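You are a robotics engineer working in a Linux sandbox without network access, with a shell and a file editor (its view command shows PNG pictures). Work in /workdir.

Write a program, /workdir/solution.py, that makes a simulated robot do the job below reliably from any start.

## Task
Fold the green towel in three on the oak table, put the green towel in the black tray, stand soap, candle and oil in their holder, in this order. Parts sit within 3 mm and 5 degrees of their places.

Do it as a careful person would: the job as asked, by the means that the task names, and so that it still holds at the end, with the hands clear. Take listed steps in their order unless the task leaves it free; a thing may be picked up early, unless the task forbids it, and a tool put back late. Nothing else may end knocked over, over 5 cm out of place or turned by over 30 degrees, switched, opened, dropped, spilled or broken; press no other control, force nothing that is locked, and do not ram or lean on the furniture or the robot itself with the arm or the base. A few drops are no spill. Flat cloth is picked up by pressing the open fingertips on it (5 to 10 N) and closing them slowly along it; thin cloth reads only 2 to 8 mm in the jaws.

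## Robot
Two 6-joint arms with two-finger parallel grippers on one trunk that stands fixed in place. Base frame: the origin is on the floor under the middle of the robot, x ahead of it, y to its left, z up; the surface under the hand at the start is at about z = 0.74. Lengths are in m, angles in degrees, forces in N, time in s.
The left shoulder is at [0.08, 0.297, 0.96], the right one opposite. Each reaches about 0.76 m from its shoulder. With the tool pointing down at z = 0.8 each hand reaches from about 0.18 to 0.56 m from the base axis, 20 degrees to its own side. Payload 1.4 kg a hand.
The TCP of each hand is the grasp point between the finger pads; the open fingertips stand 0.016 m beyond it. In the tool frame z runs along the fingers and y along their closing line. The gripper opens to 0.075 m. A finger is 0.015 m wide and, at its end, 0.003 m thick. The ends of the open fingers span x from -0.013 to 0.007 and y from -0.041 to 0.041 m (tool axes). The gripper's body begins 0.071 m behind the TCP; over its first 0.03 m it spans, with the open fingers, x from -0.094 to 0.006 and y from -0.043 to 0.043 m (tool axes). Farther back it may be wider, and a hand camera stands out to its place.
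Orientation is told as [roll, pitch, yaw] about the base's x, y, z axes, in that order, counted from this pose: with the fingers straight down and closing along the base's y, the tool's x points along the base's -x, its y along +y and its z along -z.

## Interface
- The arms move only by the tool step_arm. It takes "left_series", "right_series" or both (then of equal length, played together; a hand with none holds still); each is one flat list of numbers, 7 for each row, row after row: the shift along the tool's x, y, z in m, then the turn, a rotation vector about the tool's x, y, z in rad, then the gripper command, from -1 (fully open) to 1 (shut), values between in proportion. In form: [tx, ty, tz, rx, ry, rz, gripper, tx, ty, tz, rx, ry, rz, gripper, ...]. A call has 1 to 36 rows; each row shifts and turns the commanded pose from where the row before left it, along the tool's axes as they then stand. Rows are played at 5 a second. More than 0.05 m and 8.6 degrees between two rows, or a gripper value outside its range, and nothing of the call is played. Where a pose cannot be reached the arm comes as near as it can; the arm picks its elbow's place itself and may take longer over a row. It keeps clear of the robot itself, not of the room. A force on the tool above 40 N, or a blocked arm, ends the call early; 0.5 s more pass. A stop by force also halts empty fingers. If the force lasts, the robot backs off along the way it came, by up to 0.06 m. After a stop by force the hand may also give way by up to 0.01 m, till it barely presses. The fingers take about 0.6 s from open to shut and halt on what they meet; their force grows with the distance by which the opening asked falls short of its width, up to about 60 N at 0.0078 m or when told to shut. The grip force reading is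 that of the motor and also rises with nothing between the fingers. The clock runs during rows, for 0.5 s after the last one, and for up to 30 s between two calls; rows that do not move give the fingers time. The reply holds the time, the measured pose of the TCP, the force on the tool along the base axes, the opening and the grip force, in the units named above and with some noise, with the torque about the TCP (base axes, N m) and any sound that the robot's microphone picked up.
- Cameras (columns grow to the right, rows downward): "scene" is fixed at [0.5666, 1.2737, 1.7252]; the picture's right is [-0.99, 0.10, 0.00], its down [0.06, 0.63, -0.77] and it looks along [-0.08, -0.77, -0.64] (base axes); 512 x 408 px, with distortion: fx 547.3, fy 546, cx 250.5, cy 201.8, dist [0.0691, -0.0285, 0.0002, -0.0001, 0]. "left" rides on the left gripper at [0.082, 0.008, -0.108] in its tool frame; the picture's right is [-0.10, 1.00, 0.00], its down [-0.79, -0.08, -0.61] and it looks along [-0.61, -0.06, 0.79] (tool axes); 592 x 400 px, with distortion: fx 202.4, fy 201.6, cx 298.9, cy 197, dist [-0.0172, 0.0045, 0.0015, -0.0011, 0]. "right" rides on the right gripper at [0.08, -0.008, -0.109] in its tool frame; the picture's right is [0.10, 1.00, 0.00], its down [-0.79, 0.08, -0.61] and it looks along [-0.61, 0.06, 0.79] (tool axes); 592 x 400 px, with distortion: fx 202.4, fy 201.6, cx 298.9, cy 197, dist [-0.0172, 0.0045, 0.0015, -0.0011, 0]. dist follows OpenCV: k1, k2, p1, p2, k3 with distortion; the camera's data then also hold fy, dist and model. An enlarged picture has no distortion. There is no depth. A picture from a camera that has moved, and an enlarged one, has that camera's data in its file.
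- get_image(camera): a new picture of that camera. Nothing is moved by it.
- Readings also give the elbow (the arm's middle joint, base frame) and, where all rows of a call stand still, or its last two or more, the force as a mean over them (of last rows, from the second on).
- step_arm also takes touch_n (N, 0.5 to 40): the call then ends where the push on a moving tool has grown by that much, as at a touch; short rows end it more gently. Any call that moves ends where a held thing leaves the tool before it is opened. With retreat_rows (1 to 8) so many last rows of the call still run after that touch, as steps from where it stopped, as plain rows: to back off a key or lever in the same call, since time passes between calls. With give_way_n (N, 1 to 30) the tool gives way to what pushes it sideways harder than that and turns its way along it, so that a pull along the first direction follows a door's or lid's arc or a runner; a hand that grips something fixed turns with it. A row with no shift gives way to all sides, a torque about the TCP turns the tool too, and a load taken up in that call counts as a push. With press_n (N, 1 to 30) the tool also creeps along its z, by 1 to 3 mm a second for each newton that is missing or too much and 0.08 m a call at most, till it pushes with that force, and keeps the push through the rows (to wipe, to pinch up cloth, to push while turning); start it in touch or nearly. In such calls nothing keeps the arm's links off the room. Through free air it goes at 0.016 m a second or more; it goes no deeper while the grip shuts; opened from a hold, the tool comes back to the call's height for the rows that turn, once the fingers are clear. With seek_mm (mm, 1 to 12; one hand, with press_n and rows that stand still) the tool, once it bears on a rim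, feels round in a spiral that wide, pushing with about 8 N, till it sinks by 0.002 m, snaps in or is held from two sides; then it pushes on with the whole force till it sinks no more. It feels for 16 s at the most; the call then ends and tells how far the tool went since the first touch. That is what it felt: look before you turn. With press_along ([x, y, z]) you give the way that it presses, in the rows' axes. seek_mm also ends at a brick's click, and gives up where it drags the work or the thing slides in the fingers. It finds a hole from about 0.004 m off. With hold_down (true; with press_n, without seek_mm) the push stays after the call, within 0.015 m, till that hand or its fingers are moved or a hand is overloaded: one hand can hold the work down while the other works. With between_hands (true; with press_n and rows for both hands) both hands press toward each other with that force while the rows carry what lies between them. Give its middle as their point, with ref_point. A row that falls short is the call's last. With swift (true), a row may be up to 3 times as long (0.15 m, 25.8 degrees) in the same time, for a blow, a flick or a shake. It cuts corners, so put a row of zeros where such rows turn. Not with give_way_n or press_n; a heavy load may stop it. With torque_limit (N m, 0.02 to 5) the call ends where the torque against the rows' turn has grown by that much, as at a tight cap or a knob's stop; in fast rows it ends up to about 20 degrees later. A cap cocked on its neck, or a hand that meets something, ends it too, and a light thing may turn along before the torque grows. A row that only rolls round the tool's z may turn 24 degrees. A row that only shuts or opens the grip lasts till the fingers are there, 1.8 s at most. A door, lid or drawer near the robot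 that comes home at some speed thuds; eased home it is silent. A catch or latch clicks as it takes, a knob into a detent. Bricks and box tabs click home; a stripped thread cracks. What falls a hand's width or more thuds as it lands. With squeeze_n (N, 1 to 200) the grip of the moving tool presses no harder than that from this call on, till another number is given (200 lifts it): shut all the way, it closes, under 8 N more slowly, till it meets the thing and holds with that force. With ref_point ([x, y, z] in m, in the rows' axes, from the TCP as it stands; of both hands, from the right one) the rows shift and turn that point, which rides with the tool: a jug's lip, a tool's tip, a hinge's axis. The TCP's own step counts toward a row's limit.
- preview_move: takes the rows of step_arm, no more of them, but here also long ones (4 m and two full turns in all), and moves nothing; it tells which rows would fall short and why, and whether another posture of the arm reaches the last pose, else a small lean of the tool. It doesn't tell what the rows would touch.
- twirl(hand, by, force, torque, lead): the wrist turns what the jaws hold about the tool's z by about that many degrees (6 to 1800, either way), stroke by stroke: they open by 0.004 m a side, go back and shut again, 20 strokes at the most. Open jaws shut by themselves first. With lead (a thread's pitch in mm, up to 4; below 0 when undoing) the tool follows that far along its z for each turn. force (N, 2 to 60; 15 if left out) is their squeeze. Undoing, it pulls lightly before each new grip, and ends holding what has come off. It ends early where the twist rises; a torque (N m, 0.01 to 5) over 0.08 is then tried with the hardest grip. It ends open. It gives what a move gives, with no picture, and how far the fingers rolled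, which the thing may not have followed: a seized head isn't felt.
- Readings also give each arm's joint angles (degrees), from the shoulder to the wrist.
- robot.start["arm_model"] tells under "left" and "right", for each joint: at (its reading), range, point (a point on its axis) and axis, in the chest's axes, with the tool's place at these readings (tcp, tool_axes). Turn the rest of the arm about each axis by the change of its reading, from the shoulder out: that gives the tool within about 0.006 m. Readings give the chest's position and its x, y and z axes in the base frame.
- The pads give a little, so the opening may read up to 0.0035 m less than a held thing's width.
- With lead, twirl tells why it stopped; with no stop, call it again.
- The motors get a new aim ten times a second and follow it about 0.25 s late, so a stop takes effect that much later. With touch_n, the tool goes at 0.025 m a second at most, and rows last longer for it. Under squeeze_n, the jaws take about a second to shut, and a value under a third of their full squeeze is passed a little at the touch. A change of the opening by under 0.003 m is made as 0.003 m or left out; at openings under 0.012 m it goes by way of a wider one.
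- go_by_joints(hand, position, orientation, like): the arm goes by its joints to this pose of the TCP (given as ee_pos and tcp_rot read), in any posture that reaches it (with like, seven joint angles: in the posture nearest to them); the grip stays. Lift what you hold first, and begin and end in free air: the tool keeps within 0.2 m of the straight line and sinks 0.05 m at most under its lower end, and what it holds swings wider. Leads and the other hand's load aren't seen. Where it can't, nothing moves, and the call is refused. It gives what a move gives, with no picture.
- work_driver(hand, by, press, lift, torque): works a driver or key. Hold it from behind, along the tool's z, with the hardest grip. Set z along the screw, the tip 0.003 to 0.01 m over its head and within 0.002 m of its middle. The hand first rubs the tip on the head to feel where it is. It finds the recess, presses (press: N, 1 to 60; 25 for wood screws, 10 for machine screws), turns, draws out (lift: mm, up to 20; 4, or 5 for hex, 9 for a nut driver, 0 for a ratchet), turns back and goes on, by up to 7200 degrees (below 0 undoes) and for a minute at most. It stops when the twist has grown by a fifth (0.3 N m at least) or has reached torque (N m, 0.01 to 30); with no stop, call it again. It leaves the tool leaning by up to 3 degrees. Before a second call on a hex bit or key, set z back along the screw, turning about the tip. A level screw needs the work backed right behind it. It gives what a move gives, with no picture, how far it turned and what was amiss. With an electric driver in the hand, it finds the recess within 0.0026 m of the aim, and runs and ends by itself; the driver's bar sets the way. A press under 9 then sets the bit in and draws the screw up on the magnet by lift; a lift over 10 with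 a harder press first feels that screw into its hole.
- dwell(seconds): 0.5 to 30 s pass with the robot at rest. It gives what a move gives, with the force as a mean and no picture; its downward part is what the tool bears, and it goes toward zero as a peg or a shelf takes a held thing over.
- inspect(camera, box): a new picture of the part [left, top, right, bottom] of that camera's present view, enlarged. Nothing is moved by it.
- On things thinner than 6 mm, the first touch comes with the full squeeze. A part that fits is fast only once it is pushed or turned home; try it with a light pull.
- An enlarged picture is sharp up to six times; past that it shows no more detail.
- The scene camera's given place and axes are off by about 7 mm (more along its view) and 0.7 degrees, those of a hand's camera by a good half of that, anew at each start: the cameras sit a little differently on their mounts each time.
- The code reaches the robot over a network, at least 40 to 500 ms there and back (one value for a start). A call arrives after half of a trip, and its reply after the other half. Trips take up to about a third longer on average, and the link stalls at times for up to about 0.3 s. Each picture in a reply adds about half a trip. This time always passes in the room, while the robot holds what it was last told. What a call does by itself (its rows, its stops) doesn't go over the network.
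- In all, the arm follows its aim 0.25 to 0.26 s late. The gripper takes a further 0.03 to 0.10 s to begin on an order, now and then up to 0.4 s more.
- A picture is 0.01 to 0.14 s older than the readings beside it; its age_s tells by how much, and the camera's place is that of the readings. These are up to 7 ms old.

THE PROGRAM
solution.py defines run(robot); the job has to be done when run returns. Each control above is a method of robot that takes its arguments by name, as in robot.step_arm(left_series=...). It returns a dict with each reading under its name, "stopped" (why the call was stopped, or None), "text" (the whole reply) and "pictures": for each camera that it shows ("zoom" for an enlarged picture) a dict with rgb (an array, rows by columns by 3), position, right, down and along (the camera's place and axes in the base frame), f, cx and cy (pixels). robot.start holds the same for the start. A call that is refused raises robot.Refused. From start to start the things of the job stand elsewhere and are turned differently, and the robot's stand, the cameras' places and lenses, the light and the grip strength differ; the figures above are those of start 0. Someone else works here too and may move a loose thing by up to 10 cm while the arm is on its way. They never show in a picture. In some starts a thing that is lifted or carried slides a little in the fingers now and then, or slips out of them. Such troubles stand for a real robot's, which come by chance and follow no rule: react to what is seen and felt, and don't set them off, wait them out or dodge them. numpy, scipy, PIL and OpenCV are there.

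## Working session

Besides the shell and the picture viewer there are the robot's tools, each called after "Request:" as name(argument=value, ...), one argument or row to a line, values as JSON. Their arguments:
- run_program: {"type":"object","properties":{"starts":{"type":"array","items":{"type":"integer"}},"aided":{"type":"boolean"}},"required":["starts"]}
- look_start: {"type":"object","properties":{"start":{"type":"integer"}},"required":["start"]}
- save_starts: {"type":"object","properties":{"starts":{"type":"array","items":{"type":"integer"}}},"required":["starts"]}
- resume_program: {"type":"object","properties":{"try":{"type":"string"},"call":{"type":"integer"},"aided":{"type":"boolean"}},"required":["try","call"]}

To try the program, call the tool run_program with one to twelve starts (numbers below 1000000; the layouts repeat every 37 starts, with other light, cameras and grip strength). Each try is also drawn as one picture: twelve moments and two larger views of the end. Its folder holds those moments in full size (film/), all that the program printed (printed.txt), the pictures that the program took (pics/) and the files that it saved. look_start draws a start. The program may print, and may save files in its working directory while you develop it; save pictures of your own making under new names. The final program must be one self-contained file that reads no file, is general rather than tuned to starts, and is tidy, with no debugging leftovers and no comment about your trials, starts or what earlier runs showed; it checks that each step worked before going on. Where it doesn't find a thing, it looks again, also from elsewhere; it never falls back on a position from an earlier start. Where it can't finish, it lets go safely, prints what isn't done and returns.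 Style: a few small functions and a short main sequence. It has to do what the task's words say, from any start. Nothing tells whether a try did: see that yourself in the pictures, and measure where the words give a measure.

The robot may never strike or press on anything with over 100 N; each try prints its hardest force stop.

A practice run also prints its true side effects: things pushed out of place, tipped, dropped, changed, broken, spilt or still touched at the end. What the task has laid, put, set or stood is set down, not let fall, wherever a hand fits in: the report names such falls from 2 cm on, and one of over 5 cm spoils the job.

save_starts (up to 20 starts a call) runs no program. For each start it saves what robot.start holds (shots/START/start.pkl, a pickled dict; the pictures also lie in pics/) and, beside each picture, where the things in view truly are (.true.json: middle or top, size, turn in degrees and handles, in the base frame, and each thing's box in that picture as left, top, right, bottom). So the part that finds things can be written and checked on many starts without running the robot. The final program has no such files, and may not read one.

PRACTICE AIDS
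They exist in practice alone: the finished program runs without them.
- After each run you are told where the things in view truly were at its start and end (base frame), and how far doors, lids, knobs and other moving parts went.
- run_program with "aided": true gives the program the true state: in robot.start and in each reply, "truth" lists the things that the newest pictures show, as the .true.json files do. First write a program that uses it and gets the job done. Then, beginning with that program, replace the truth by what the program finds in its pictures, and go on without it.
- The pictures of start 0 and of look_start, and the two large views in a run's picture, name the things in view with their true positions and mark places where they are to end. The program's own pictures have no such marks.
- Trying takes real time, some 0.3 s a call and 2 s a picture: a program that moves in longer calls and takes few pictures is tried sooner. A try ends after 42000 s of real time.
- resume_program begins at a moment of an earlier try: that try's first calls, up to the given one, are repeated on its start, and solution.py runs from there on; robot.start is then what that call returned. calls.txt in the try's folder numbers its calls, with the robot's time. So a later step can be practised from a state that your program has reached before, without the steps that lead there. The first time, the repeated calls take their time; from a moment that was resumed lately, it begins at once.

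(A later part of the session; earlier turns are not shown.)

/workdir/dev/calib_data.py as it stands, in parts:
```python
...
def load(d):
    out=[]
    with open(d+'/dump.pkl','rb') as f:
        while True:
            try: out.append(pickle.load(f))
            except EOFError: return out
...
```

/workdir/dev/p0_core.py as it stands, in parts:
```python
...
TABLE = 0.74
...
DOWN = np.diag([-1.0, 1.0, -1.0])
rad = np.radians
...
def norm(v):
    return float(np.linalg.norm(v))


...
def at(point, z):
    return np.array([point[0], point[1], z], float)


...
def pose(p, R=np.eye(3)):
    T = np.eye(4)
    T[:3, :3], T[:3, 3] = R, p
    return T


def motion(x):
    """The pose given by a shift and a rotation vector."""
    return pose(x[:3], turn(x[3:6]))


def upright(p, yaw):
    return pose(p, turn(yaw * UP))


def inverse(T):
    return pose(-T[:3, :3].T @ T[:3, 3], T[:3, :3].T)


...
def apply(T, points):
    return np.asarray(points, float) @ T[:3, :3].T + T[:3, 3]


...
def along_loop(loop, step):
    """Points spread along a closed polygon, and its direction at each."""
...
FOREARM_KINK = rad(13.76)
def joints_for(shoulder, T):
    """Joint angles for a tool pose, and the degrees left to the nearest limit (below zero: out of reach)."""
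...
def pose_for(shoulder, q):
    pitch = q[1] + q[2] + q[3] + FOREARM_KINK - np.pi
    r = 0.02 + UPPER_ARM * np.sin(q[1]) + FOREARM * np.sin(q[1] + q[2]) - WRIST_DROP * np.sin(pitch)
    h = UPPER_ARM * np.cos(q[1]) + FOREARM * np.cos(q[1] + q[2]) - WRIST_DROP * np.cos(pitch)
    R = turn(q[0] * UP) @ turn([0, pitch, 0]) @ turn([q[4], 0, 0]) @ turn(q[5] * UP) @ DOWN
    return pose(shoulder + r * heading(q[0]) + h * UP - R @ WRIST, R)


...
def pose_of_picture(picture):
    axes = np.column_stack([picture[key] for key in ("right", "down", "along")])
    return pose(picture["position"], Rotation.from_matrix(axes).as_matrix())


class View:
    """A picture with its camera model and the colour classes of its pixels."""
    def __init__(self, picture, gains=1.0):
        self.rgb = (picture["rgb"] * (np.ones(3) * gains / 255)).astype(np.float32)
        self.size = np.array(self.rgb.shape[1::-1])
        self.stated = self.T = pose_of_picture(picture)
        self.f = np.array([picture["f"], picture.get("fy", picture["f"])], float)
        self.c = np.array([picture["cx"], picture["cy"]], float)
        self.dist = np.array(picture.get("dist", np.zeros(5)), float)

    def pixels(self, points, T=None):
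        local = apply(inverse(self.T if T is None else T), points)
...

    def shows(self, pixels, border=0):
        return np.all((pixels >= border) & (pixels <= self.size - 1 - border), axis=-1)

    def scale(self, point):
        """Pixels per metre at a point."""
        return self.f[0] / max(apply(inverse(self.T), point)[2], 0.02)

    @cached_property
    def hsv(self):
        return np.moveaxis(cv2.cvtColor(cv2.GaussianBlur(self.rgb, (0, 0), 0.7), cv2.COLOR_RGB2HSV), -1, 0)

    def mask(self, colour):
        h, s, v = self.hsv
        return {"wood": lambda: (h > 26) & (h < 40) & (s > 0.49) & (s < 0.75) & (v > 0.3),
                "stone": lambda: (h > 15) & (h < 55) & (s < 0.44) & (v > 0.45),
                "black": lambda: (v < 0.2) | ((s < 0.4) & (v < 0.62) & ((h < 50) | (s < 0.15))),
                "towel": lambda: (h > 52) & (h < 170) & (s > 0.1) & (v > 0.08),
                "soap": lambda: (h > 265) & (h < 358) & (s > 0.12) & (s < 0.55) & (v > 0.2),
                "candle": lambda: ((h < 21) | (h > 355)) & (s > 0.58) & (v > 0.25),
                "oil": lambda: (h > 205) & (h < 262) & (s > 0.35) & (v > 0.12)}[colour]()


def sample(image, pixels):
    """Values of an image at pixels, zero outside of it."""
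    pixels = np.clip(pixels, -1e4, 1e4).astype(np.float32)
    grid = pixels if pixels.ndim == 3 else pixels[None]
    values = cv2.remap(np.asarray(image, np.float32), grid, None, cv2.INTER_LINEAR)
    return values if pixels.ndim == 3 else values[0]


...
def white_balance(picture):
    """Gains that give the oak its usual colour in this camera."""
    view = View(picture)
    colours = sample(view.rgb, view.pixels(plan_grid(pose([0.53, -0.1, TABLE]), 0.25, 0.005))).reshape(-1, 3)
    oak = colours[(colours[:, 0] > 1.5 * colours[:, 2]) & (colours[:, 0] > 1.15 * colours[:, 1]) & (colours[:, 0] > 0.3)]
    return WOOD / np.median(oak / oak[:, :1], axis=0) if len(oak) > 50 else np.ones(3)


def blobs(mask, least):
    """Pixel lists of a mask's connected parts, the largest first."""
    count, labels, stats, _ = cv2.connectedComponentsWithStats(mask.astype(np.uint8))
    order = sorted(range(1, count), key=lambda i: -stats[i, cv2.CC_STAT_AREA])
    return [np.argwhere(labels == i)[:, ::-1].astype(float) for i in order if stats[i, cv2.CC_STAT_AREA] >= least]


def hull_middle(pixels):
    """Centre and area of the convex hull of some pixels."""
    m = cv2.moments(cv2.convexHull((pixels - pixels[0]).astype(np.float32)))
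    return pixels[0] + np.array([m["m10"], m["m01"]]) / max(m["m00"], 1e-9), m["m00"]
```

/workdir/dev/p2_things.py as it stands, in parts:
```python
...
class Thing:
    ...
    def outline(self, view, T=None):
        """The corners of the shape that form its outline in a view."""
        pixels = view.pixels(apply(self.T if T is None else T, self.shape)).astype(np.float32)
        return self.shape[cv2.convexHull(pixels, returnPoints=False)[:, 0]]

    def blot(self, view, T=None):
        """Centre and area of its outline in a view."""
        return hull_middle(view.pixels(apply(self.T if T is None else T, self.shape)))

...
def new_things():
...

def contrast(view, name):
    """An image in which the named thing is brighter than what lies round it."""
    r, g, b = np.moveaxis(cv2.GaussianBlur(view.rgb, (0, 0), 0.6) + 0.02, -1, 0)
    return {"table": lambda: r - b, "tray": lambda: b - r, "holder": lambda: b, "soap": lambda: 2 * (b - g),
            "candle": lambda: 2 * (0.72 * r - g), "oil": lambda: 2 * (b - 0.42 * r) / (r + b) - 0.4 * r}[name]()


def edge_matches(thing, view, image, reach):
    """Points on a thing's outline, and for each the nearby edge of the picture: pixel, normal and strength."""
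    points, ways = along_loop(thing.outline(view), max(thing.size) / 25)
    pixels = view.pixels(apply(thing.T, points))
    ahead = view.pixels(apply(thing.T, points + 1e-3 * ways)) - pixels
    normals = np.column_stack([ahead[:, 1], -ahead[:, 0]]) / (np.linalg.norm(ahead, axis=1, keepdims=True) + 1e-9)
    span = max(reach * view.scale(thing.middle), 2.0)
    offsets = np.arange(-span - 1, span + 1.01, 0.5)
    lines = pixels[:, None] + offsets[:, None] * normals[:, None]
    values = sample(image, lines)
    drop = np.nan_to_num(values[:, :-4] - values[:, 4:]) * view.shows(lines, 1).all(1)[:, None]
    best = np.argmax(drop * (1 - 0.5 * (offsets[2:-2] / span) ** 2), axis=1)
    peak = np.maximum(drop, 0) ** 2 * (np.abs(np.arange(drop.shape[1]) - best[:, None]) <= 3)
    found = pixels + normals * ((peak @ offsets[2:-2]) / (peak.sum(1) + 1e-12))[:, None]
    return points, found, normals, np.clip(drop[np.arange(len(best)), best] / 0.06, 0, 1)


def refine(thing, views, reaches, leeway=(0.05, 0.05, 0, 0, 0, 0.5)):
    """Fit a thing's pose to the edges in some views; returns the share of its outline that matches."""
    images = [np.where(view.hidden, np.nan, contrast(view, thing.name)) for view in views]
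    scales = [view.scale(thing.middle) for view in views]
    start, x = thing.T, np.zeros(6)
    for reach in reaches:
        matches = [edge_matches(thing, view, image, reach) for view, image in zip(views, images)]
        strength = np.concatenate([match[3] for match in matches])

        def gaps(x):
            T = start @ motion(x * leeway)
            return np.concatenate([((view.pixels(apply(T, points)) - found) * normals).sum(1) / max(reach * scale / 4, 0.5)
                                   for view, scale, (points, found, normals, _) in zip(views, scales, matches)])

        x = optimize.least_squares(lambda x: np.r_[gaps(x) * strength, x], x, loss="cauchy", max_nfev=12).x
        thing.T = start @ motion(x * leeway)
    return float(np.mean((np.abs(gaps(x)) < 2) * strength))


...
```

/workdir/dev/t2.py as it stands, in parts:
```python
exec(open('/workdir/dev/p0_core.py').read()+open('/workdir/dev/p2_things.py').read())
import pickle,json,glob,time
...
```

View /workdir/tmp/a.png

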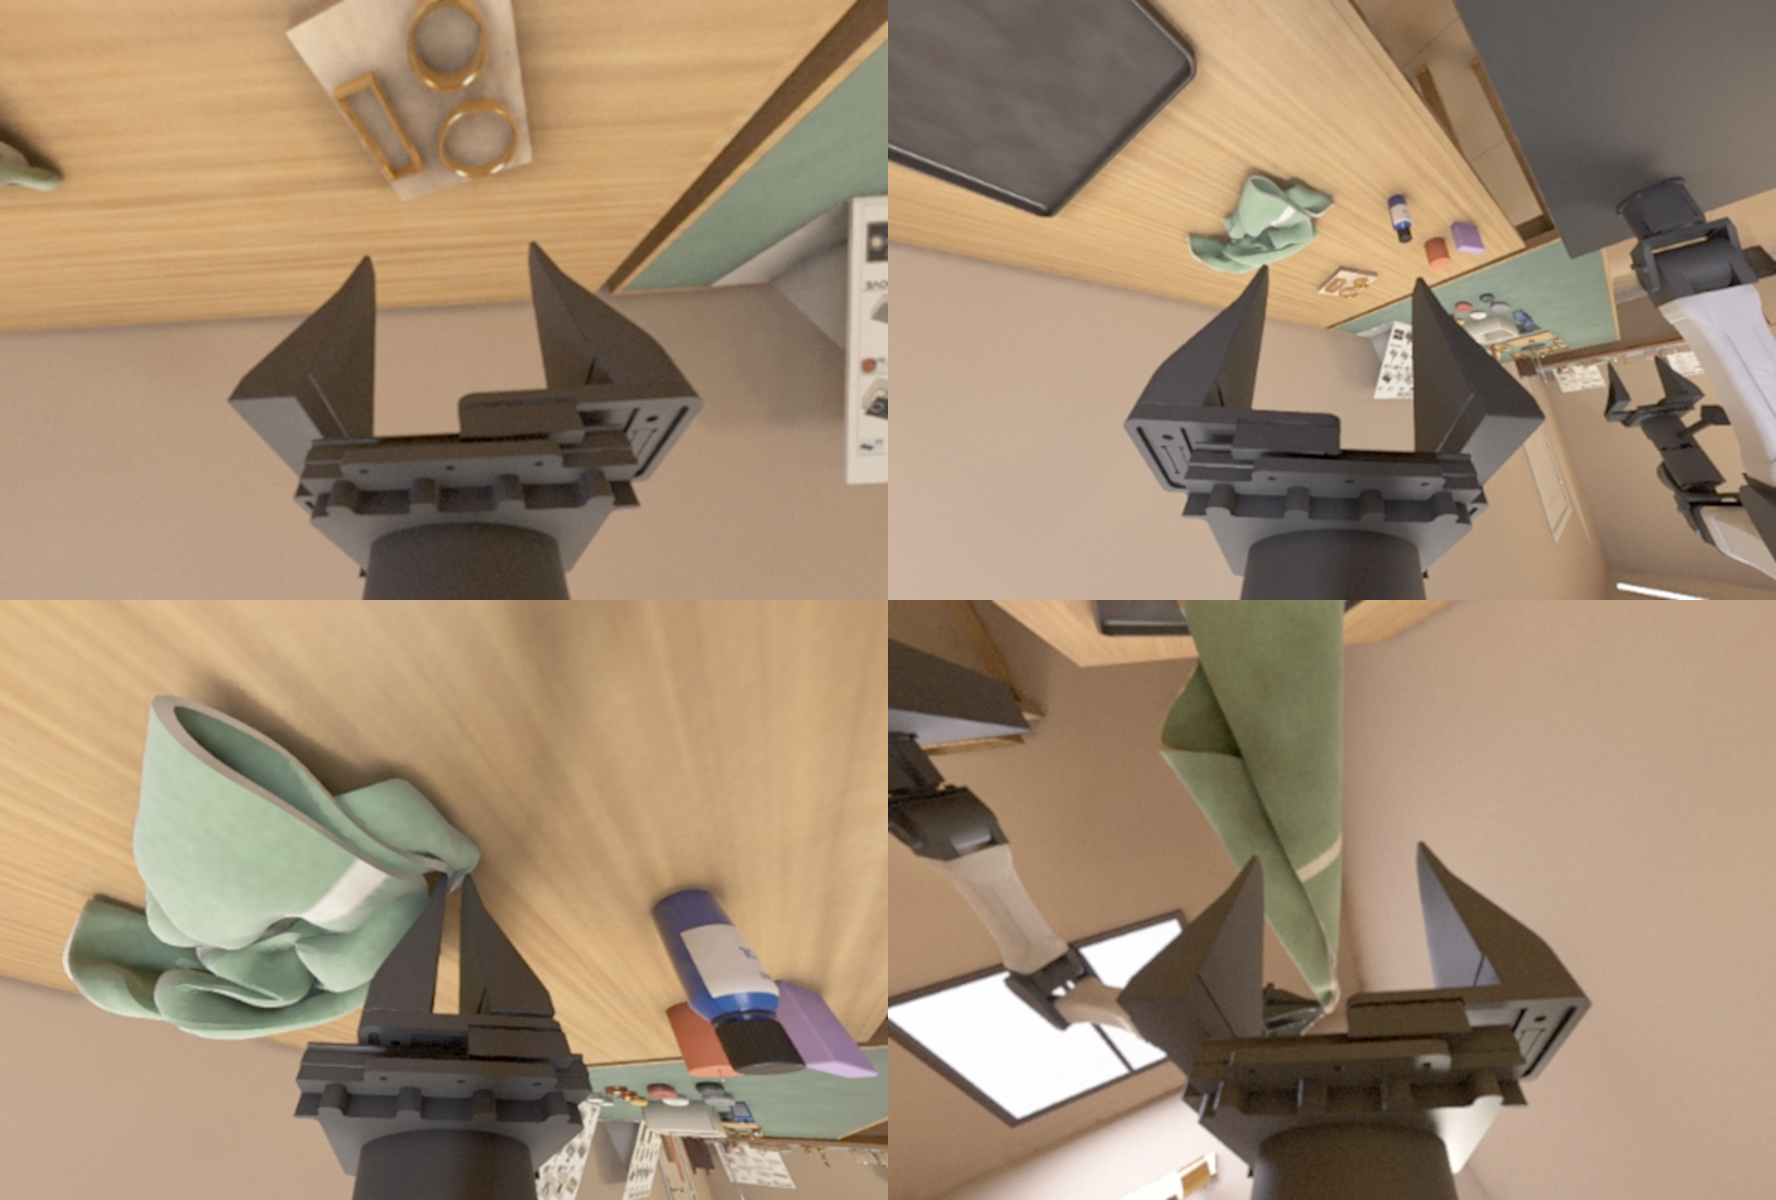

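```bash
cd /workdir && time python dev/calib_fit.py; python - <<'E'
import pickle
f=open('/workdir/runs/011_start0/dump.pkl','rb')
for i in range(9):
    t,r=pickle.load(f)
    if i in(1,2,6,7):print(t,list(r.keys()),[ (k,list(p.keys())) for k,p in r['pictures'].items()])
E
head -30 runs/011_start0/log.txt | cut -c1-200
```

```text
_start0 l          rms 0.57 [ 0.   0.3  0.8 -2.1 -0.1 -1.3 -5.5 -1.9 -3.6 -0.5  0.   0.1  0.   0.   0.   0.   0.   0.   0.   0. ]
_start0 l sag      rms 0.42 [ 0.  -1.6  1.5 -2.3 -0.1 -1.2 -6.9 -2.2 -1.3 -0.3  0.1  0.1  0.1  0.   0.5  0.9  0.   0.   0.   0. ]
_start0 l sag lash rms 0.39 [-0.  -1.6  1.4 -2.3 -0.1 -1.2 -6.9 -2.2 -0.9 -0.4  0.1  0.1  0.2  0.   0.4 -0.2 -0.2  0.2  0.1  0.2]
   rot err [1.8 2.  1.8 2.3 1.7 1.9 1.5 1.8] pos mm [4. 3. 5. 4. 2. 5. 8. 5.] fk 0.0003
_start0 r          rms 0.34 [-0.8  0.8  1.1  0.   0.3 -0.6  8.4 -2.6 -6.2  0.3  0.1  0.1  0.   0.   0.   0.   0.   0.   0.   0. ]
_start0 r sag      rms 0.34 [-0.9  0.   0.7  0.3  0.1 -0.6  7.6 -2.6 -3.3  0.4  0.   0.1  0.   0.1  0.   0.7  0.   0.   0.   0. ]
_start0 r sag lash rms 0.30 [-0.9 -0.1  0.1  0.5 -0.1 -0.6  6.6 -2.3 -1.4  0.5  0.   0.1  0.   0.2  0.1 -0.1 -0.   0.  -0.   0.5]
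   rot err [1.6 1.8 1.8 1.6 1.8 1.7 1.7 1.7] pos mm [11. 11. 13.  9. 13. 11. 10. 12.] fk 0.0002
start20 l          rms 0.88 [-0.6  0.1  0.7 -1.6 -0.9  1.2 -0.5  1.8 -0.5 -0.1  0.4  0.2  0.   0.   0.   0.   0.   0.   0.   0. ]
start20 l sag      rms 0.80 [-0.7 -1.   1.  -1.7 -1.   1.1 -1.3  1.5  0.2 -0.   0.4  0.2  0.1  0.   0.4  0.5  0.   0.   0.   0. ]
start20 l sag lash rms 0.81 [-0.7 -0.9  0.8 -1.8 -0.9  1.1 -1.3  1.6  0.1 -0.1  0.4  0.2  0.1  0.   0.3  0.4 -0.1  0.1  0.   0. ]
   rot err [2.2 2.3 2.2 2.2 2.4 2.4 2.2 2.5] pos mm [5. 4. 4. 5. 4. 4. 5. 3.] fk 0.0003
start20 r          rms 0.62 [-0.5  1.5 -0.2  1.4  1.4  0.8  3.3  0.6  1.7  0.  -0.4 -0.3  0.   0.   0.   0.   0.   0.   0.   0. ]
start20 r sag      rms 0.49 [-0.1  3.1 -3.3  2.4  1.8  1.   4.7 -0.9  2.6 -0.2 -0.3 -0.2 -0.1  0.2  0.2 -0.3  0.   0.   0.   0. ]
start20 r sag lash rms 0.45 [-0.2  2.6 -3.1  2.   1.8  1.   3.2 -0.8  1.1  0.1 -0.3 -0.2 -0.1  0.3 -0.2 -0.7  0.3 -0.3  0.2  0.1]
   rot err [3.9 3.6 4.2 4.1 4.  4.  3.4 4.2] pos mm [12.  8. 10.  7.  8.  8.  8. 11.] fk 0.0004
start31 l          rms 0.50 [-0.1  0.5 -0.1 -0.1 -0.4 -2.  -5.4  2.1 -0.3  0.1  0.2  0.1  0.   0.   0.   0.   0.   0.   0.   0. ]
start31 l sag      rms 0.41 [-0.1 -0.2 -0.9 -0.3 -0.4 -2.  -5.4  1.9  1.3  0.1  0.1  0.1  0.   0.2  0.  -0.5  0.   0.   0.   0. ]
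start31 l sag lash rms 0.38 [-0.1 -0.  -1.6 -0.5 -0.4 -2.  -5.1  1.7  1.   0.1  0.2  0.1  0.   0.4 -0.4  0.3 -0.  -0.2  0.1 -0.3]
   rot err [2.  2.1 2.  2.  1.9 1.9 2.  2. ] pos mm [2. 3. 2. 3. 3. 2. 2. 2.] fk 0.0003
start31 r          rms 0.32 [-0.4 -0.2  1.2 -0.4  0.2  1.8  1.   0.1 -7.6 -0.2  0.2  0.1  0.   0.   0.   0.   0.   0.   0.   0. ]
start31 r sag      rms 0.24 [-0.5 -1.1 -0.1  0.4  0.1  1.9 -0.2 -0.6 -1.4 -0.1  0.2  0.2  0.   0.2  0.5  0.9  0.   0.   0.   0. ]
start31 r sag lash rms 0.22 [-0.5 -1.1  0.   0.2  0.1  1.9 -0.2 -0.6 -2.1 -0.1  0.2  0.2  0.   0.2  0.3  0.8 -0.1  0.   0.2  0. ]
   rot err [2.6 2.5 2.5 2.5 2.6 2.3 2.6 2.5] pos mm [7. 7. 5. 6. 7. 5. 6. 6.] fk 0.0003
_start7 l          rms 2.28 [-2.9  1.8 -2.3  2.7  0.3  2.2  8.6 -0.6  0.8 -1.6 -0.  -0.   0.   0.   0.   0.   0.   0.   0.   0. ]
_start7 l sag      rms 1.59 [-2.3  7.5  0.6  3.5  0.8  3.2  4.5  0.2 -9.4 -0.4 -0.2 -0.2 -0.3 -1.1  1.8 -5.6  0.   0.   0.   0. ]
_start7 l sag lash rms 1.52 [-2.2  6.7  0.1  3.5  0.8  3.3  5.1 -0.5 -8.6 -0.5 -0.1 -0.1 -0.3 -1.   2.2 -1.1  0.5  0.  -0.1 -0.8]
   rot err [7.  7.  7.5 6.4 6.5 7.1 7.3 6.4] pos mm [16. 17. 12. 19. 15. 18. 18. 20.] fk 0.0002
_start7 r          rms 0.79 [-0.7  0.5  0.8 -1.7 -3.  -0.5  7.2  3.5  1.2 -0.7 -0.7 -0.7  0.   0.   0.   0.   0.   0.   0.   0. ]
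_start7 r sag      rms 0.59 [-0.6 -1.1  3.  -2.3 -2.9 -0.6  6.   0.5  3.6 -0.5 -0.4 -0.3  0.1 -0.3  1.1 -0.1  0.   0.   0.   0. ]
_start7 r sag lash rms 0.55 [-0.7 -1.1  1.9 -2.  -3.  -0.8  5.3 -0.3  4.6 -0.5 -0.3 -0.2  0.1 -0.2  0.7 -0.3 -0.1  0.2  0.2  0.2]
   rot err [2.9 3.2 3.2 3.3 2.9 2.7 3.1 2.7] pos mm [6. 7. 5. 5. 5. 4. 5. 5.] fk 0.0003
scene ['stopped', 'taken', 'truth', 'pictures'] [('scene', ['position', 'right', 'down', 'along', 'f', 'cx', 'cy', 'fy', 'dist', 'model', 'age_s', 'rgb'])]
scenezoom ['stopped', '5.70 times; it has an f, cx and cy of its own', 'truth', 'pictures'] [('zoom', ['position', 'right', 'down', 'along', 'f', 'cx', 'cy', 'age_s', 'rgb'])]
move ['stopped', 'time', 'left_ee_pos', 'left_tcp_rot', 'left_ft_force', 'left_wrist_torque', 'left_grip_width', 'left_grip_force', 'left_joint angles', 'left_elbow', 'right_ee_pos', 'right_tcp_rot', 'right_ft_force', 'right_wrist_torque', 'right_grip_width', 'right_grip_force', 'right_joint angles', 'right_elbow', "left joints allow a turn about the tool's z of", 'chest position', 'chest axes', 'truth', 'pictures'] []
left ['stopped', 'taken', 'truth', 'pictures'] [('left', ['position', 'right', 'down', 'along', 'f', 'cx', 'cy', 'fy', 'dist', 'model', 'age_s', 'rgb'])]
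left cmd [0.15 0.6  1.05] got [0.149, 0.5997, 1.0504] rerr 0.3 F [-1.1, -4.7, -2.5] w 0.0751 0.0  t 3.0 real 3.1 []
right cmd [ 0.2  -0.55  1.05] got [0.2, -0.5509, 1.0494] rerr 0.3 F [-1.3, 3.0, -2.7] w 0.0751 0.1  t 3.0 real 3.1 []
left cmd [0.398  0.2037 0.9256] got [0.3968, 0.2039, 0.9247] rerr 0.4 F [-2.6, 0.5, -0.6] w 0.0751 0.1  t 6.9 real 3.0 []
left cmd [0.3359 0.3111 0.9687] got [0.3367, 0.3121, 0.9684] rerr 0.3 F [3.0, 0.1, 1.2] w 0.0751 0.0  t 8.7 real 1.7 []
left cmd [0.3609 0.2648 0.9611] got [0.3607, 0.2654, 0.9611] rerr 0.4 F [-0.3, -0.3, 0.0] w 0.0751 0.0  t 12.9 real 4.1 []
left cmd [0.3562 0.4494 0.9803] got [0.3559, 0.4498, 0.98] rerr 0.5 F [-2.5, -2.0, -0.2] w 0.0751 0.1  t 15.5 real 2.6 []
left cmd [0.3857 0.325  1.0592] got [0.3856, 0.3253, 1.0588] rerr 0.3 F [-2.6, 0.0, -1.0] w 0.0751 0.0  t 20.5 real 4.8 []
left cmd [0.3729 0.4345 0.9591] got [0.3729, 0.4359, 0.9601] rerr 0.3 F [-1.9, -1.4, -1.2] w 0.0751 0.0  t 22.9 real 2.3 []
left cmd [0.4827 0.4057 0.9303] got [0.482, 0.4052, 0.9308] rerr 0.2 F [3.2, 0.4, 1.1] w 0.0751 0.2  t 25.9 real 2.9 []
left cmd [0.3202 0.2388 0.9811] got [0.3216, 0.2394, 0.9796] rerr 0.4 F [2.4, -0.5, 0.4] w 0.0751 0.0  t 29.1 real 3.1 []
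left cmd [0.2538 0.2335 0.9733] got [0.254, 0.2344, 0.9723] rerr 0.3 F [1.2, 0.0, 1.4] w 0.0751 0.1  t 30.5 real 1.4 []
left cmd [0.3317 0.0919 0.9833] got [0.3317, 0.0929, 0.9827] rerr 0.3 F [-2.2, 1.9, -0.6] w 0.0751 0.2  t 32.3 real 1.6 []
left cmd [0.3886 0.3907 0.9235] got [0.3883, 0.3915, 0.9236] rerr 0.1 F [-3.2, -1.3, -0.7] w 0.0751 0.1  t 34.7 real 2.3 []
left cmd [0.3311 0.1846 1.0174] got [0.3318, 0.1858, 1.016] rerr 0.1 F [-2.0, -0.1, -1.6] w 0.0751 0.1  t 38.1 real 3.2 []
left cmd [0.2643 0.1389 0.9628] got [0.264, 0.1389, 0.962] rerr 0.1 F [1.6, -1.7, 1.5] w 0.0751 0.1  t 40.0 real 1.7 []
left cmd [0.2808 0.1842 0.9921] got [0.2811, 0.1854, 0.9918] rerr 0.5 F [-1.0, 2.0, 0.0] w 0.0751 0.1  t 41.4 real 1.1 []
left cmd [0.2703 0.4334 0.9743] got [0.2707, 0.434, 0.9734] rerr 0.4 F [-0.3, -0.8, 0.0] w 0.0751 0.0  t 43.6 real 2.0 []
left cmd [0.3776 0.378  0.9566] got [0.3781, 0.3777, 0.9569] rerr 0.2 F [-1.6, 0.4, -1.9] w 0.0751 0.1  t 45.9 real 1.9 []
left cmd [0.3155 0.2512 0.9589] got [0.3162, 0.2514, 0.9576] rerr 0.2 F [0.8, -0.3, 1.3] w 0.0751 0.1  t 48.9 real 2.8 []
left cmd [0.4099 0.414  0.9552] got [0.41, 0.4136, 0.9543] rerr 0.1 F [0.7, 0.2, -0.6] w 0.0751 0.1  t 52.5 real 3.4 []
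left cmd [0.3275 0.4225 0.9374] got [0.3282, 0.4225, 0.9375] rerr 0.5 F [1.6, 0.6, 1.0] w 0.0751 0.0  t 53.9 real 1.1 []
left cmd [0.4084 0.2114 0.9282] got [0.4083, 0.2106, 0.9281] rerr 0.2 F [-2.4, 1.5, -1.9] w 0.0751 0.0  t 56.1 real 2.0 []
left cmd [0.2952 0.1621 0.9352] got [0.2961, 0.1622, 0.9348] rerr 0.1 F [1.4, 0.1, 1.3] w 0.0751 0.0  t 60.7 real 4.3 []
left cmd [0.3956 0.3856 0.9758] got [0.3959, 0.386, 0.9741] rerr 0.3 F [1.8, 0.2, -0.5] w 0.0751 0.1  t 63.9 real 3.3 []
left cmd [0.3956 0.3856 0.9758] got [0.3958, 0.3858, 0.9751] rerr 0.4 F [3.9, 0.1, 1.5] w 0.0751 0.0  t 66.2 real 2.4 []
left cmd [0.608 0.337 0.875] got [0.6081, 0.3382, 0.8748] rerr 0.3 F [-5.2, -0.5, -0.8] w 0.0751 0.1  t 68.3 real 2.2 []
left cmd [0.608 0.337 0.935] got [0.609, 0.3381, 0.9317] rerr 0.4 F [-1.6, -0.1, -2.1] w 0.0751 0.1  t 69.8 real 1.3 []
MARGIN left -2.4145814871645843
left cmd [0.608 0.337 0.935] got [0.6085, 0.3372, 0.935] rerr 0.3 F [-6.3, 0.0, -0.9] w 0.0751 0.0  t 70.7 real 0.9 []
left cmd [0.3   0.351 0.89 ] got [0.3007, 0.3523, 0.8892] rerr 0.4 F [2.6, 0.2, 0.4] w 0.0751 0.1  t 72.9 real 2.4 []
real	0m24.403s
user	0m24.012s
sys	0m0.303s
```

```bash
cd /workdir && cat > dev/p1_arm.py <<'E'


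# ---------------------------------------------------------------- arms

TIP = 0.016
CAMERA_PLACE = np.array([0.081, 0.0, -0.109])
ARM_LEEWAY = np.r_[rad([2.0] * 6), rad([0.5] * 4), [0.004] * 3, rad([0.4] * 3)]
USUAL_SAG = rad([0.4, 0.4, 0.3, 0.3])


def gravity_loads(q):
    """How hard gravity turns the four joints that carry the hand, each on a scale of about one."""
    pitch = q[1] + q[2] + q[3] + FOREARM_KINK - np.pi
    hand = -0.8 * np.sin(pitch) - 0.1 * np.cos(pitch)
    fore = np.sin(q[1] + q[2]) + 0.35 * hand
    return np.array([np.sin(q[1]) + 0.6 * fore, fore, hand, -np.sin(q[4]) * np.cos(pitch)])


class Arm:
    """One arm: its readings, and the calibration that links them to its true pose."""

    def __init__(self, robot, name):
        self.robot, self.name = robot, name
        self.side = 1 if name == "left" else -1
        self.shoulder = np.array([0.06, 0.3 * self.side, 0.96])
        self.errors = np.zeros(len(ARM_LEEWAY))
        self.opening = 0.075
        self.take(robot.start)
        self.mount = inverse(self.read) @ pose_of_picture(robot.start["pictures"][name])
        self.gains = white_balance(robot.start["pictures"][name])

    def take(self, reply):
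        axes = Rotation.from_euler("xyz", reply[self.name + "_tcp_rot"], degrees=True).as_matrix() @ DOWN
        self.read = pose(reply[self.name + "_ee_pos"], axes)
        self.width = reply[self.name + "_grip_width"]

    def slip(self, q):
        """By how much the joints truly stand off their readings."""
        return self.errors[:6] + np.r_[0, (USUAL_SAG + self.errors[6:10]) * gravity_loads(q), 0]

    def to_true(self, read):
        q = joints_for(self.shoulder, read)[0]
        return pose_for(self.shoulder, q + self.slip(q))

    def to_read(self, T):
        q = joints_for(self.shoulder, T)[0]
        return pose_for(self.shoulder, q - self.slip(q))

    @property
    def T(self):
        return self.to_true(self.read)

    def slack(self, T):
        return joints_for(self.shoulder, T)[1]

    def camera_pose(self, view):
        on_mount = pose(CAMERA_PLACE) @ motion(self.errors[10:]) @ pose(-CAMERA_PLACE)
        return self.to_true(view.read) @ on_mount @ inverse(view.read) @ view.stated

    def hand_parts(self, width):
        """The two fingers and the body of the gripper, as corners of convex shapes in the tool frame."""
        finger = np.array([[x, width / 2 + y, z] for z, xs, thick in (
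            (TIP, (-0.013, 0.007), 0.003), (-0.04, (-0.025, 0.016), 0.024), (-0.071, (-0.03, 0.02), 0.033))
            for x in xs for y in (0, thick)])
        body = np.array(list(product((-0.094, 0.022), (-0.05, 0.05), (-0.066, -0.1))))
        return finger, finger * [1, -1, 1], body

    def view_of(self, picture, read=None):
        view = View(picture, self.gains)
        view.source, view.read = self, view.stated @ inverse(self.mount) if read is None else read
        view.T = self.camera_pose(view)
        hidden = np.zeros(view.size[::-1], np.uint8)
        for part in self.hand_parts(self.width):
            loop = cv2.convexHull(np.clip(view.pixels(apply(self.to_true(view.read), part)), -1e4, 1e4).astype(np.int32))
            cv2.fillConvexPoly(hidden, loop, 1)
            cv2.polylines(hidden, [loop], True, 1, int(view.f[0] / 25))
        view.hidden = hidden > 0
        return view


class SceneCamera:
    name = "scene"

    def __init__(self, robot):
        self.robot, self.errors = robot, np.zeros(6)
        self.stated = pose_of_picture(robot.start["pictures"]["scene"])
        self.gains = white_balance(robot.start["pictures"]["scene"])

    def camera_pose(self, view):
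        return self.stated @ motion(self.errors) @ inverse(self.stated) @ view.stated

    def view_of(self, picture, read=None):
        view = View(picture, self.gains)
        view.source, view.read = self, None
        view.T = self.camera_pose(view)
        return view


SCENE_LEEWAY = np.r_[0.007, 0.007, 0.012, rad([0.7] * 3)]
E
python - <<'E'
s=open('/workdir/dev/p0_core.py').read()
s=s.replace('''        self.dist = np.array(picture.get("dist", np.zeros(5)), float)
''','''        self.dist = np.array(picture.get("dist", np.zeros(5)), float)
        self.hidden = np.zeros(self.rgb.shape[:2], bool)
''')
open('/workdir/dev/p0_core.py','w').write(s)
E
cat > dev/off.py <<'E'
# offline helpers
import glob
exec(''.join(open(f).read() for f in sorted(glob.glob('/workdir/dev/p[0-9]_*.py'))))
import pickle,json,time,sys
from PIL import Image
np.set_printoptions(precision=3,suppress=True,linewidth=220)
NAMES={'table':'oak table','tray':'black tray','holder':'stone holder','soap':'guest soap','candle':'votive candle','oil':'bath oil','towel':'green towel'}
def load(d):
    out=[]
    with open(d+'/dump.pkl','rb') as f:
        while True:
            try: out.append(pickle.load(f))
            except EOFError: return out
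class Fake:
    def __init__(s,start): s.start=start
def img(v): return np.ascontiguousarray((np.clip(v.rgb,0,1)*255).astype(np.uint8))
def sheet(ims,cols,w,path='/workdir/tmp/a.png'):
    h=max(int(im.shape[0]*w/im.shape[1]) for im in ims);W=Image.new('RGB',(w*min(cols,len(ims)),h*((len(ims)+cols-1)//cols)))
    for k,im in enumerate(ims): W.paste(Image.fromarray(im).resize((w,int(im.shape[0]*w/im.shape[1])),Image.LANCZOS),(w*(k%cols),h*(k//cols)))
    W.save(path)
def draw(im,v,pts,col=(0,255,255),closed=True):
    cv2.polylines(im,[(np.clip(v.pixels(pts),-1e4,1e4)*16).round().astype(np.int32)],closed,col,1,cv2.LINE_AA,4)
def true_things(truth):
    th=new_things();tr={t['name']:t for t in truth}
    for n,t in th.items():
        k=tr.get(NAMES[n]) or (tr.get('guest tray') if n=='tray' else None)
        if k: t.T=upright(at(k.get('centre',k.get('top')),TABLE),rad(k['yaw']+(90 if n in('table','tray') else 0)))
    return th
E
cat > dev/t3.py <<'E'
exec(open('/workdir/dev/off.py').read())
ims=[]
for d in sorted(glob.glob('/workdir/runs/011_*')):
    D=load(d);r=Fake(D[0][1]);A={n:Arm(r,n) for n in('left','right')}
    for n in A:
        v=A[n].view_of([x for t,x in D if t==n][3]['pictures'][n]);im=img(v);im[v.hidden]=im[v.hidden]//2+np.array([100,0,0],np.uint8);ims.append(im[100:,100:500])
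sheet(ims,4,480)
E
python dev/t3.py
```

```text
(no output)
```

View /workdir/tmp/a.png

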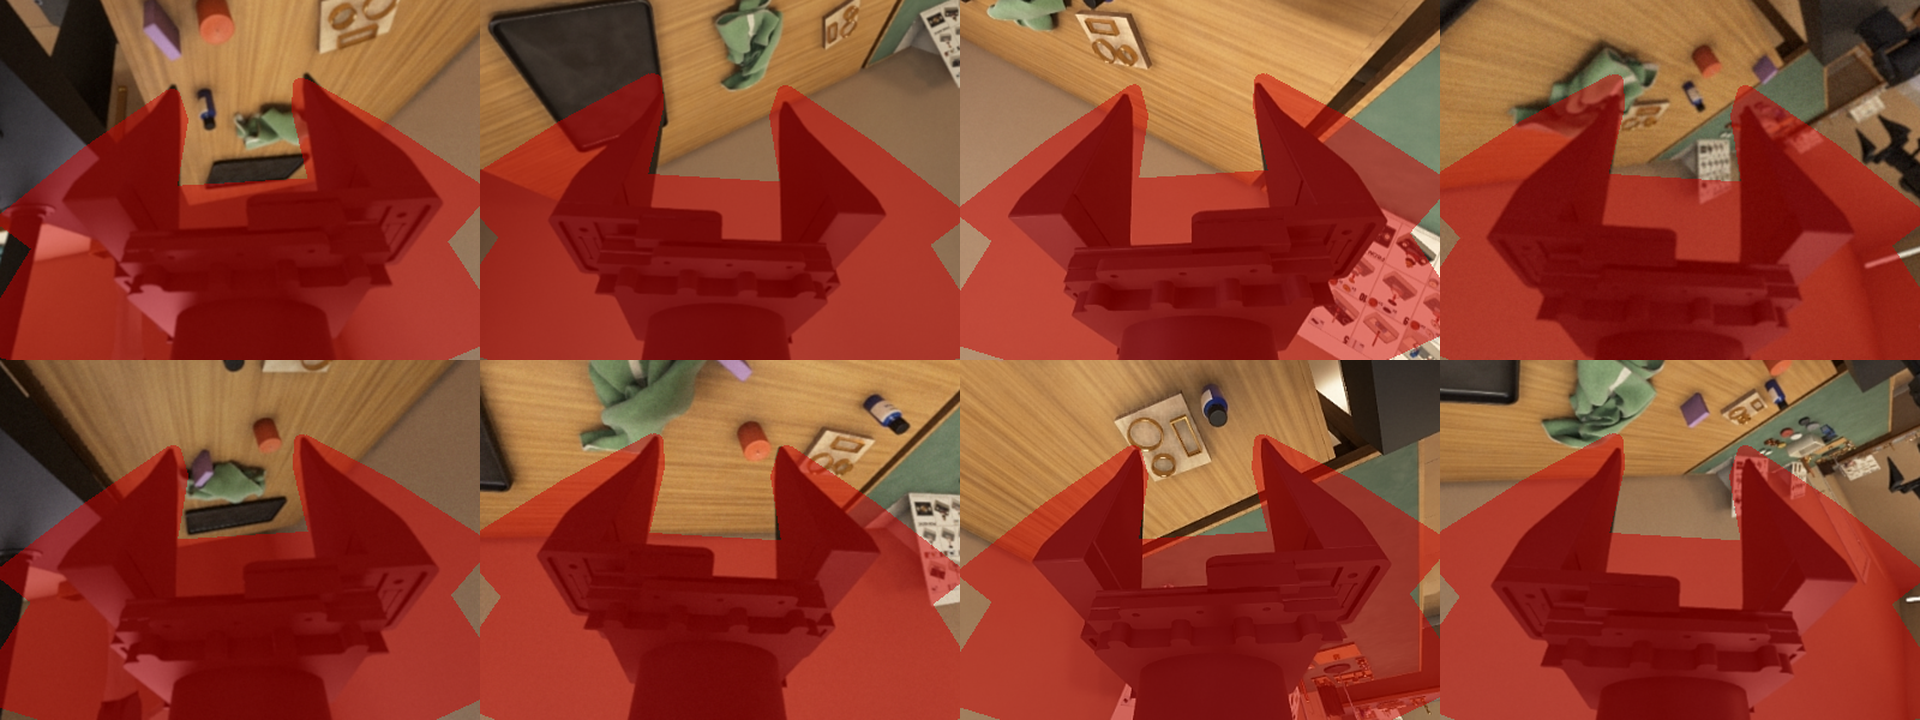

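```bash
cd /workdir && python - <<'E'
s=open('/workdir/dev/p1_arm.py').read()
s=s.replace('''(-0.04, (-0.025, 0.016), 0.024), (-0.071, (-0.03, 0.02), 0.033))''','''(-0.04, (-0.025, 0.011), 0.017), (-0.064, (-0.03, 0.011), 0.021))''')
s=s.replace('''(-0.094, 0.022), (-0.05, 0.05), (-0.066, -0.1)''','''(-0.094, 0.01), (-0.043, 0.043), (-0.067, -0.1)''')
s=s.replace("for y in (0, thick)])","for y in (-0.001, thick)])")
open('/workdir/dev/p1_arm.py','w').write(s)
E
cat > dev/p3_calib.py <<'E'


# ---------------------------------------------------------------- calibration

def colour_blot(thing, view):
    """Middle of the patch of a thing's colour near where it is expected, if that shows whole; else None."""
    expected, area = thing.blot(view)
    spoilt = ndimage.binary_dilation(view.hidden, border_value=1)
    for pixels in blobs(view.mask(thing.name), max(0.5 * area, 25)):
        middle, size = hull_middle(pixels)
        if norm(middle - expected) < 0.05 * view.scale(thing.middle) + 0.12 * view.f[0] and 0.6 < size / area < 1.4:
            return None if spoilt[tuple(pixels.astype(int).T[::-1])].any() else middle
    return None


def adjust(views, things, errors_in, fixed=()):
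    """Fit the calibration of the views' cameras and the things' places so that errors_in(view) gets small."""
    sources = list(dict.fromkeys(view.source for view in views))
    places = [thing.T for thing in things]
    leeway = np.concatenate([source.leeway for source in sources] + [[0.03, 0.03, 0.2]] * len(things))

    def errors(x, chosen=views):
        values = x * leeway
        for source in sources:
            source.errors, values = np.split(values, [len(source.leeway)])
        for thing, T, (dx, dy, yaw) in zip(things, places, values.reshape(-1, 3)):
            thing.T = T @ upright([dx, dy, 0], yaw)
        for view in chosen:
            view.T = view.source.camera_pose(view)
        return np.concatenate([errors_in(view) for view in chosen])

    x = np.concatenate([source.errors / source.leeway for source in sources] + [np.zeros(3 * len(things))])
    for softness in (8, 3, 1, 1):
        now = errors(x)
        slopes = np.column_stack([(errors(x + 0.01 * step) - now) / 0.01 for step in np.eye(len(x))])
        change = np.zeros(len(x))
        for _ in range(6):
            weighed = slopes.T / (1 + ((now + slopes @ change) / softness) ** 2)
            change = np.linalg.solve(weighed @ slopes + np.eye(len(x)), -weighed @ now - x)
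        x += change
    return errors(x)


def calibrate(views, things, extra=lambda view: []):
    """Calibrate arms and cameras from views of resting things: by patches of colour first, then by edges."""
    marks = [things[name] for name in ("soap", "candle")]
    blots = {view: [(thing, colour_blot(thing, view)) for thing in marks] for view in views}
    adjust(views, marks, lambda view: np.ravel([(thing.blot(view)[0] - middle) / (0.003 * view.f[0])
                                                for thing, middle in blots[view] if middle is not None]))
    marks += [things[name] for name in ("tray", "holder")]
    for reach in (0.03, 0.012, 0.005):
        matches = {view: [(thing, *edge_matches(thing, view, reach)) for thing in marks] for view in views}
        errors = adjust(views, marks, lambda view: np.concatenate([extra(view)] + [
            ((view.pixels(apply(thing.T, points)) - found) * normals).sum(1)[strength > 0.9] / (0.002 * view.f[0] + 0.1 * reach * view.scale(thing.middle))
            for thing, points, found, normals, strength in matches[view]]))
    return errors
E
python - <<'E'
s=open('/workdir/dev/p1_arm.py').read()
s=s.replace('ARM_LEEWAY = np.r_[rad([2.0] * 6), rad([0.5] * 4), [0.004] * 3, rad([0.4] * 3)]\n','')
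s=s.replace('''its true pose."""
''','''its true pose."""
    leeway = np.r_[rad([2.0] * 6), rad([0.5] * 4), [0.004] * 3, rad([0.4] * 3)]
''').replace('len(ARM_LEEWAY)','len(self.leeway)')
s=s.replace('''    name = "scene"
''','''    name = "scene"
    leeway = np.r_[0.007, 0.007, 0.012, rad([0.7] * 3)]
''').replace('''

SCENE_LEEWAY = np.r_[0.007, 0.007, 0.012, rad([0.7] * 3)]
''','')
open('/workdir/dev/p1_arm.py','w').write(s)
s=open('/workdir/dev/p2_things.py').read()
s=s.replace('def edge_matches(thing, view, image, reach):','def edge_matches(thing, view, reach):')
s=s.replace('values = sample(image, lines)\n    drop','values = sample(view.contrast(thing.name), lines)\n    drop')
s=s.replace('''    images = [np.where(view.hidden, np.nan, contrast(view, thing.name)) for view in views]
''','').replace('[edge_matches(thing, view, image, reach) for view, image in zip(views, images)]','[edge_matches(thing, view, reach) for view in views]')
i=s.index('def contrast');j=s.index('def edge_matches')
s=s[:i]+s[j:]
s=s.replace('contrast(view, thing.name)','view.contrast(thing.name)')
s=s.replace('span = max(reach * view.scale(thing.middle), 2.0)','span = np.clip(reach * view.scale(thing.middle), 2, 60)')
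s=s.replace('''* view.shows(lines, 1).all(1)[:, None]''','''* (view.shows(lines, 1) & np.isfinite(values)).all(1)[:, None]''')
open('/workdir/dev/p2_things.py','w').write(s)
s=open('/workdir/dev/p0_core.py').read()
s=s.replace('''

def sample(image''','''
    def contrast(self, name):
        """An image in which the named thing is brighter than what lies round it; the own hand is left out."""
        r, g, b = self.smooth
        image = {"table": lambda: r - b, "tray": lambda: b - r, "holder": lambda: b, "soap": lambda: 2 * (b - g),
                 "candle": lambda: 2 * (0.72 * r - g), "oil": lambda: (b - 0.42 * r) / (r + b + 0.04)}[name]()
        return np.where(self.hidden, np.nan, image)


def sample(image''')
s=s.replace('''    @cached_property
    def hsv(self):
        return np.moveaxis(cv2.cvtColor(cv2.GaussianBlur(self.rgb, (0, 0), 0.7), cv2.COLOR_RGB2HSV), -1, 0)
''','''    @cached_property
    def smooth(self):
        return cv2.split(cv2.GaussianBlur(self.rgb, (0, 0), 0.7))

    @cached_property
    def hsv(self):
        return cv2.split(cv2.cvtColor(cv2.merge(self.smooth), cv2.COLOR_RGB2HSV))
''')
open('/workdir/dev/p0_core.py','w').write(s)
E
cat > dev/t4.py <<'E'
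exec(open('/workdir/dev/off.py').read())
ims=[];OUT={}
for d in sorted(glob.glob('/workdir/runs/011_*')):
    D=load(d);r=Fake(D[0][1]);A={n:Arm(r,n) for n in('left','right')};S=SceneCamera(r)
    th=true_things(D[0][1]['truth']);tt=true_things(D[0][1]['truth'])
    V=[];Z=[]
    for t,x in D:
        if t in A: V.append(A[t].view_of(x['pictures'][t]))
        if t=='scene': V.append(S.view_of(x['pictures']['scene']))
        if t=='scenezoom': V.append(S.view_of(x['pictures']['zoom']))
        if t=='leftzoom': Z.append((x['pictures']['zoom'],V[-1].read))
    t0=time.time();e=calibrate(V,th)
    print(d[-8:],len(e),'med %.2f'%np.median(np.abs(e)),'%.1fs'%(time.time()-t0))
    for a in A.values(): print('  ',np.degrees(a.errors[:10]).round(1),(a.errors[10:13]*1000).round(1),np.degrees(a.errors[13:]).round(1))
    print('  ',(S.errors[:3]*1000).round(),np.degrees(S.errors[3:]).round(2),{n:((th[n].T[:2,3]-tt[n].T[:2,3])*1000).round(1).tolist() for n in('soap','candle','tray','holder')})
    Z=[A['left'].view_of(*z) for z in Z]
    for v in Z+[V[1],V[4],V[-5],V[-2]]:
        im=img(v)
        for t in th.values(): draw(im,v,apply(t.T,along_loop(t.outline(v),0.004)[0]))
        ims.append(im)
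    for v in V+Z: v.__dict__.pop('smooth',0);v.__dict__.pop('hsv',0)
    OUT[d]=(V,Z,th,A,S)
pickle.dump(OUT,open('/workdir/tmp/cal.pkl','wb'))
sheet(ims[:8]+ims[24:],4,480)
E
python dev/t4.py
```

```text
1_start0 13846 med 0.47 17.8s
   [-1.7 -0.1  0.6 -2.2 -0.1 -1.2 -0.1 -0.5 -0.1 -0.6] [-6.7 -1.2 -5.1] [ 0.1 -0.3  0.1]
   [-1.4 -0.1  0.5  0.9 -0.7  0.2  0.   0.   0.2 -0.3] [ 7.2 -0.7 -6.1] [0.1 0.3 0. ]
   [-35. -10.   8.] [0.69 0.96 0.98] {'soap': [6.4, -5.7], 'candle': [7.0, -8.1], 'tray': [-13.9, -11.6], 'holder': [6.0, -17.1]}
_start20 12730 med 0.56 17.4s
   [-1.  -0.2  0.9 -1.4 -0.9  1.3  0.1 -0.9  0.2 -0.4] [-2.2  4.1  1. ] [-0.1 -0.1 -0.1]
   [-0.9  0.2  0.8  1.9 -1.8 -1.   0.  -0.8  0.9 -0.1] [7.3 0.8 5.4] [ 0.4 -0.6  0. ]
   [-22.  16. -10.] [0.41 0.47 1.  ] {'soap': [4.2, -6.9], 'candle': [-1.4, -8.3], 'tray': [-15.9, -9.8], 'holder': [-2.8, -13.6]}
_start31 12752 med 0.51 17.5s
   [-0.1  0.4  0.7  0.  -0.3 -1.9 -0.3 -1.   0.3 -0.3] [-4.7 -0.1 -0.3] [-0.5 -0.1  0.1]
   [-0.2 -0.1 -0.4  0.8 -0.3 -1.8 -0.   0.1  0.5 -0.2] [-1.   1.2 -7.6] [-0.2  0.   0. ]
   [  4.   2. -11.] [-0.17  0.03  0.44] {'soap': [-3.5, -1.2], 'candle': [-2.7, -0.9], 'tray': [-5.3, -0.7], 'holder': [-1.9, -0.4]}
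1_start7 13794 med 0.69 17.7s
   [ 1.6 -1.2  2.1  1.6  1.4  4.2  0.4 -0.3  0.8 -0.4] [-2.7 -1.4 -6.3] [ 0.   0.1 -0.1]
   [ 1.2 -1.1  0.7 -1.3  2.9  0.4  0.5 -0.3  1.4 -0.2] [6.3 2.4 4.9] [ 0.7 -0.6 -0.1]
   [21. -2. -4.] [-0.53  0.77 -1.67] {'soap': [-13.7, 12.2], 'candle': [-14.7, 6.8], 'tray': [-1.1, 14.7], 'holder': [-19.8, 10.6]}
```

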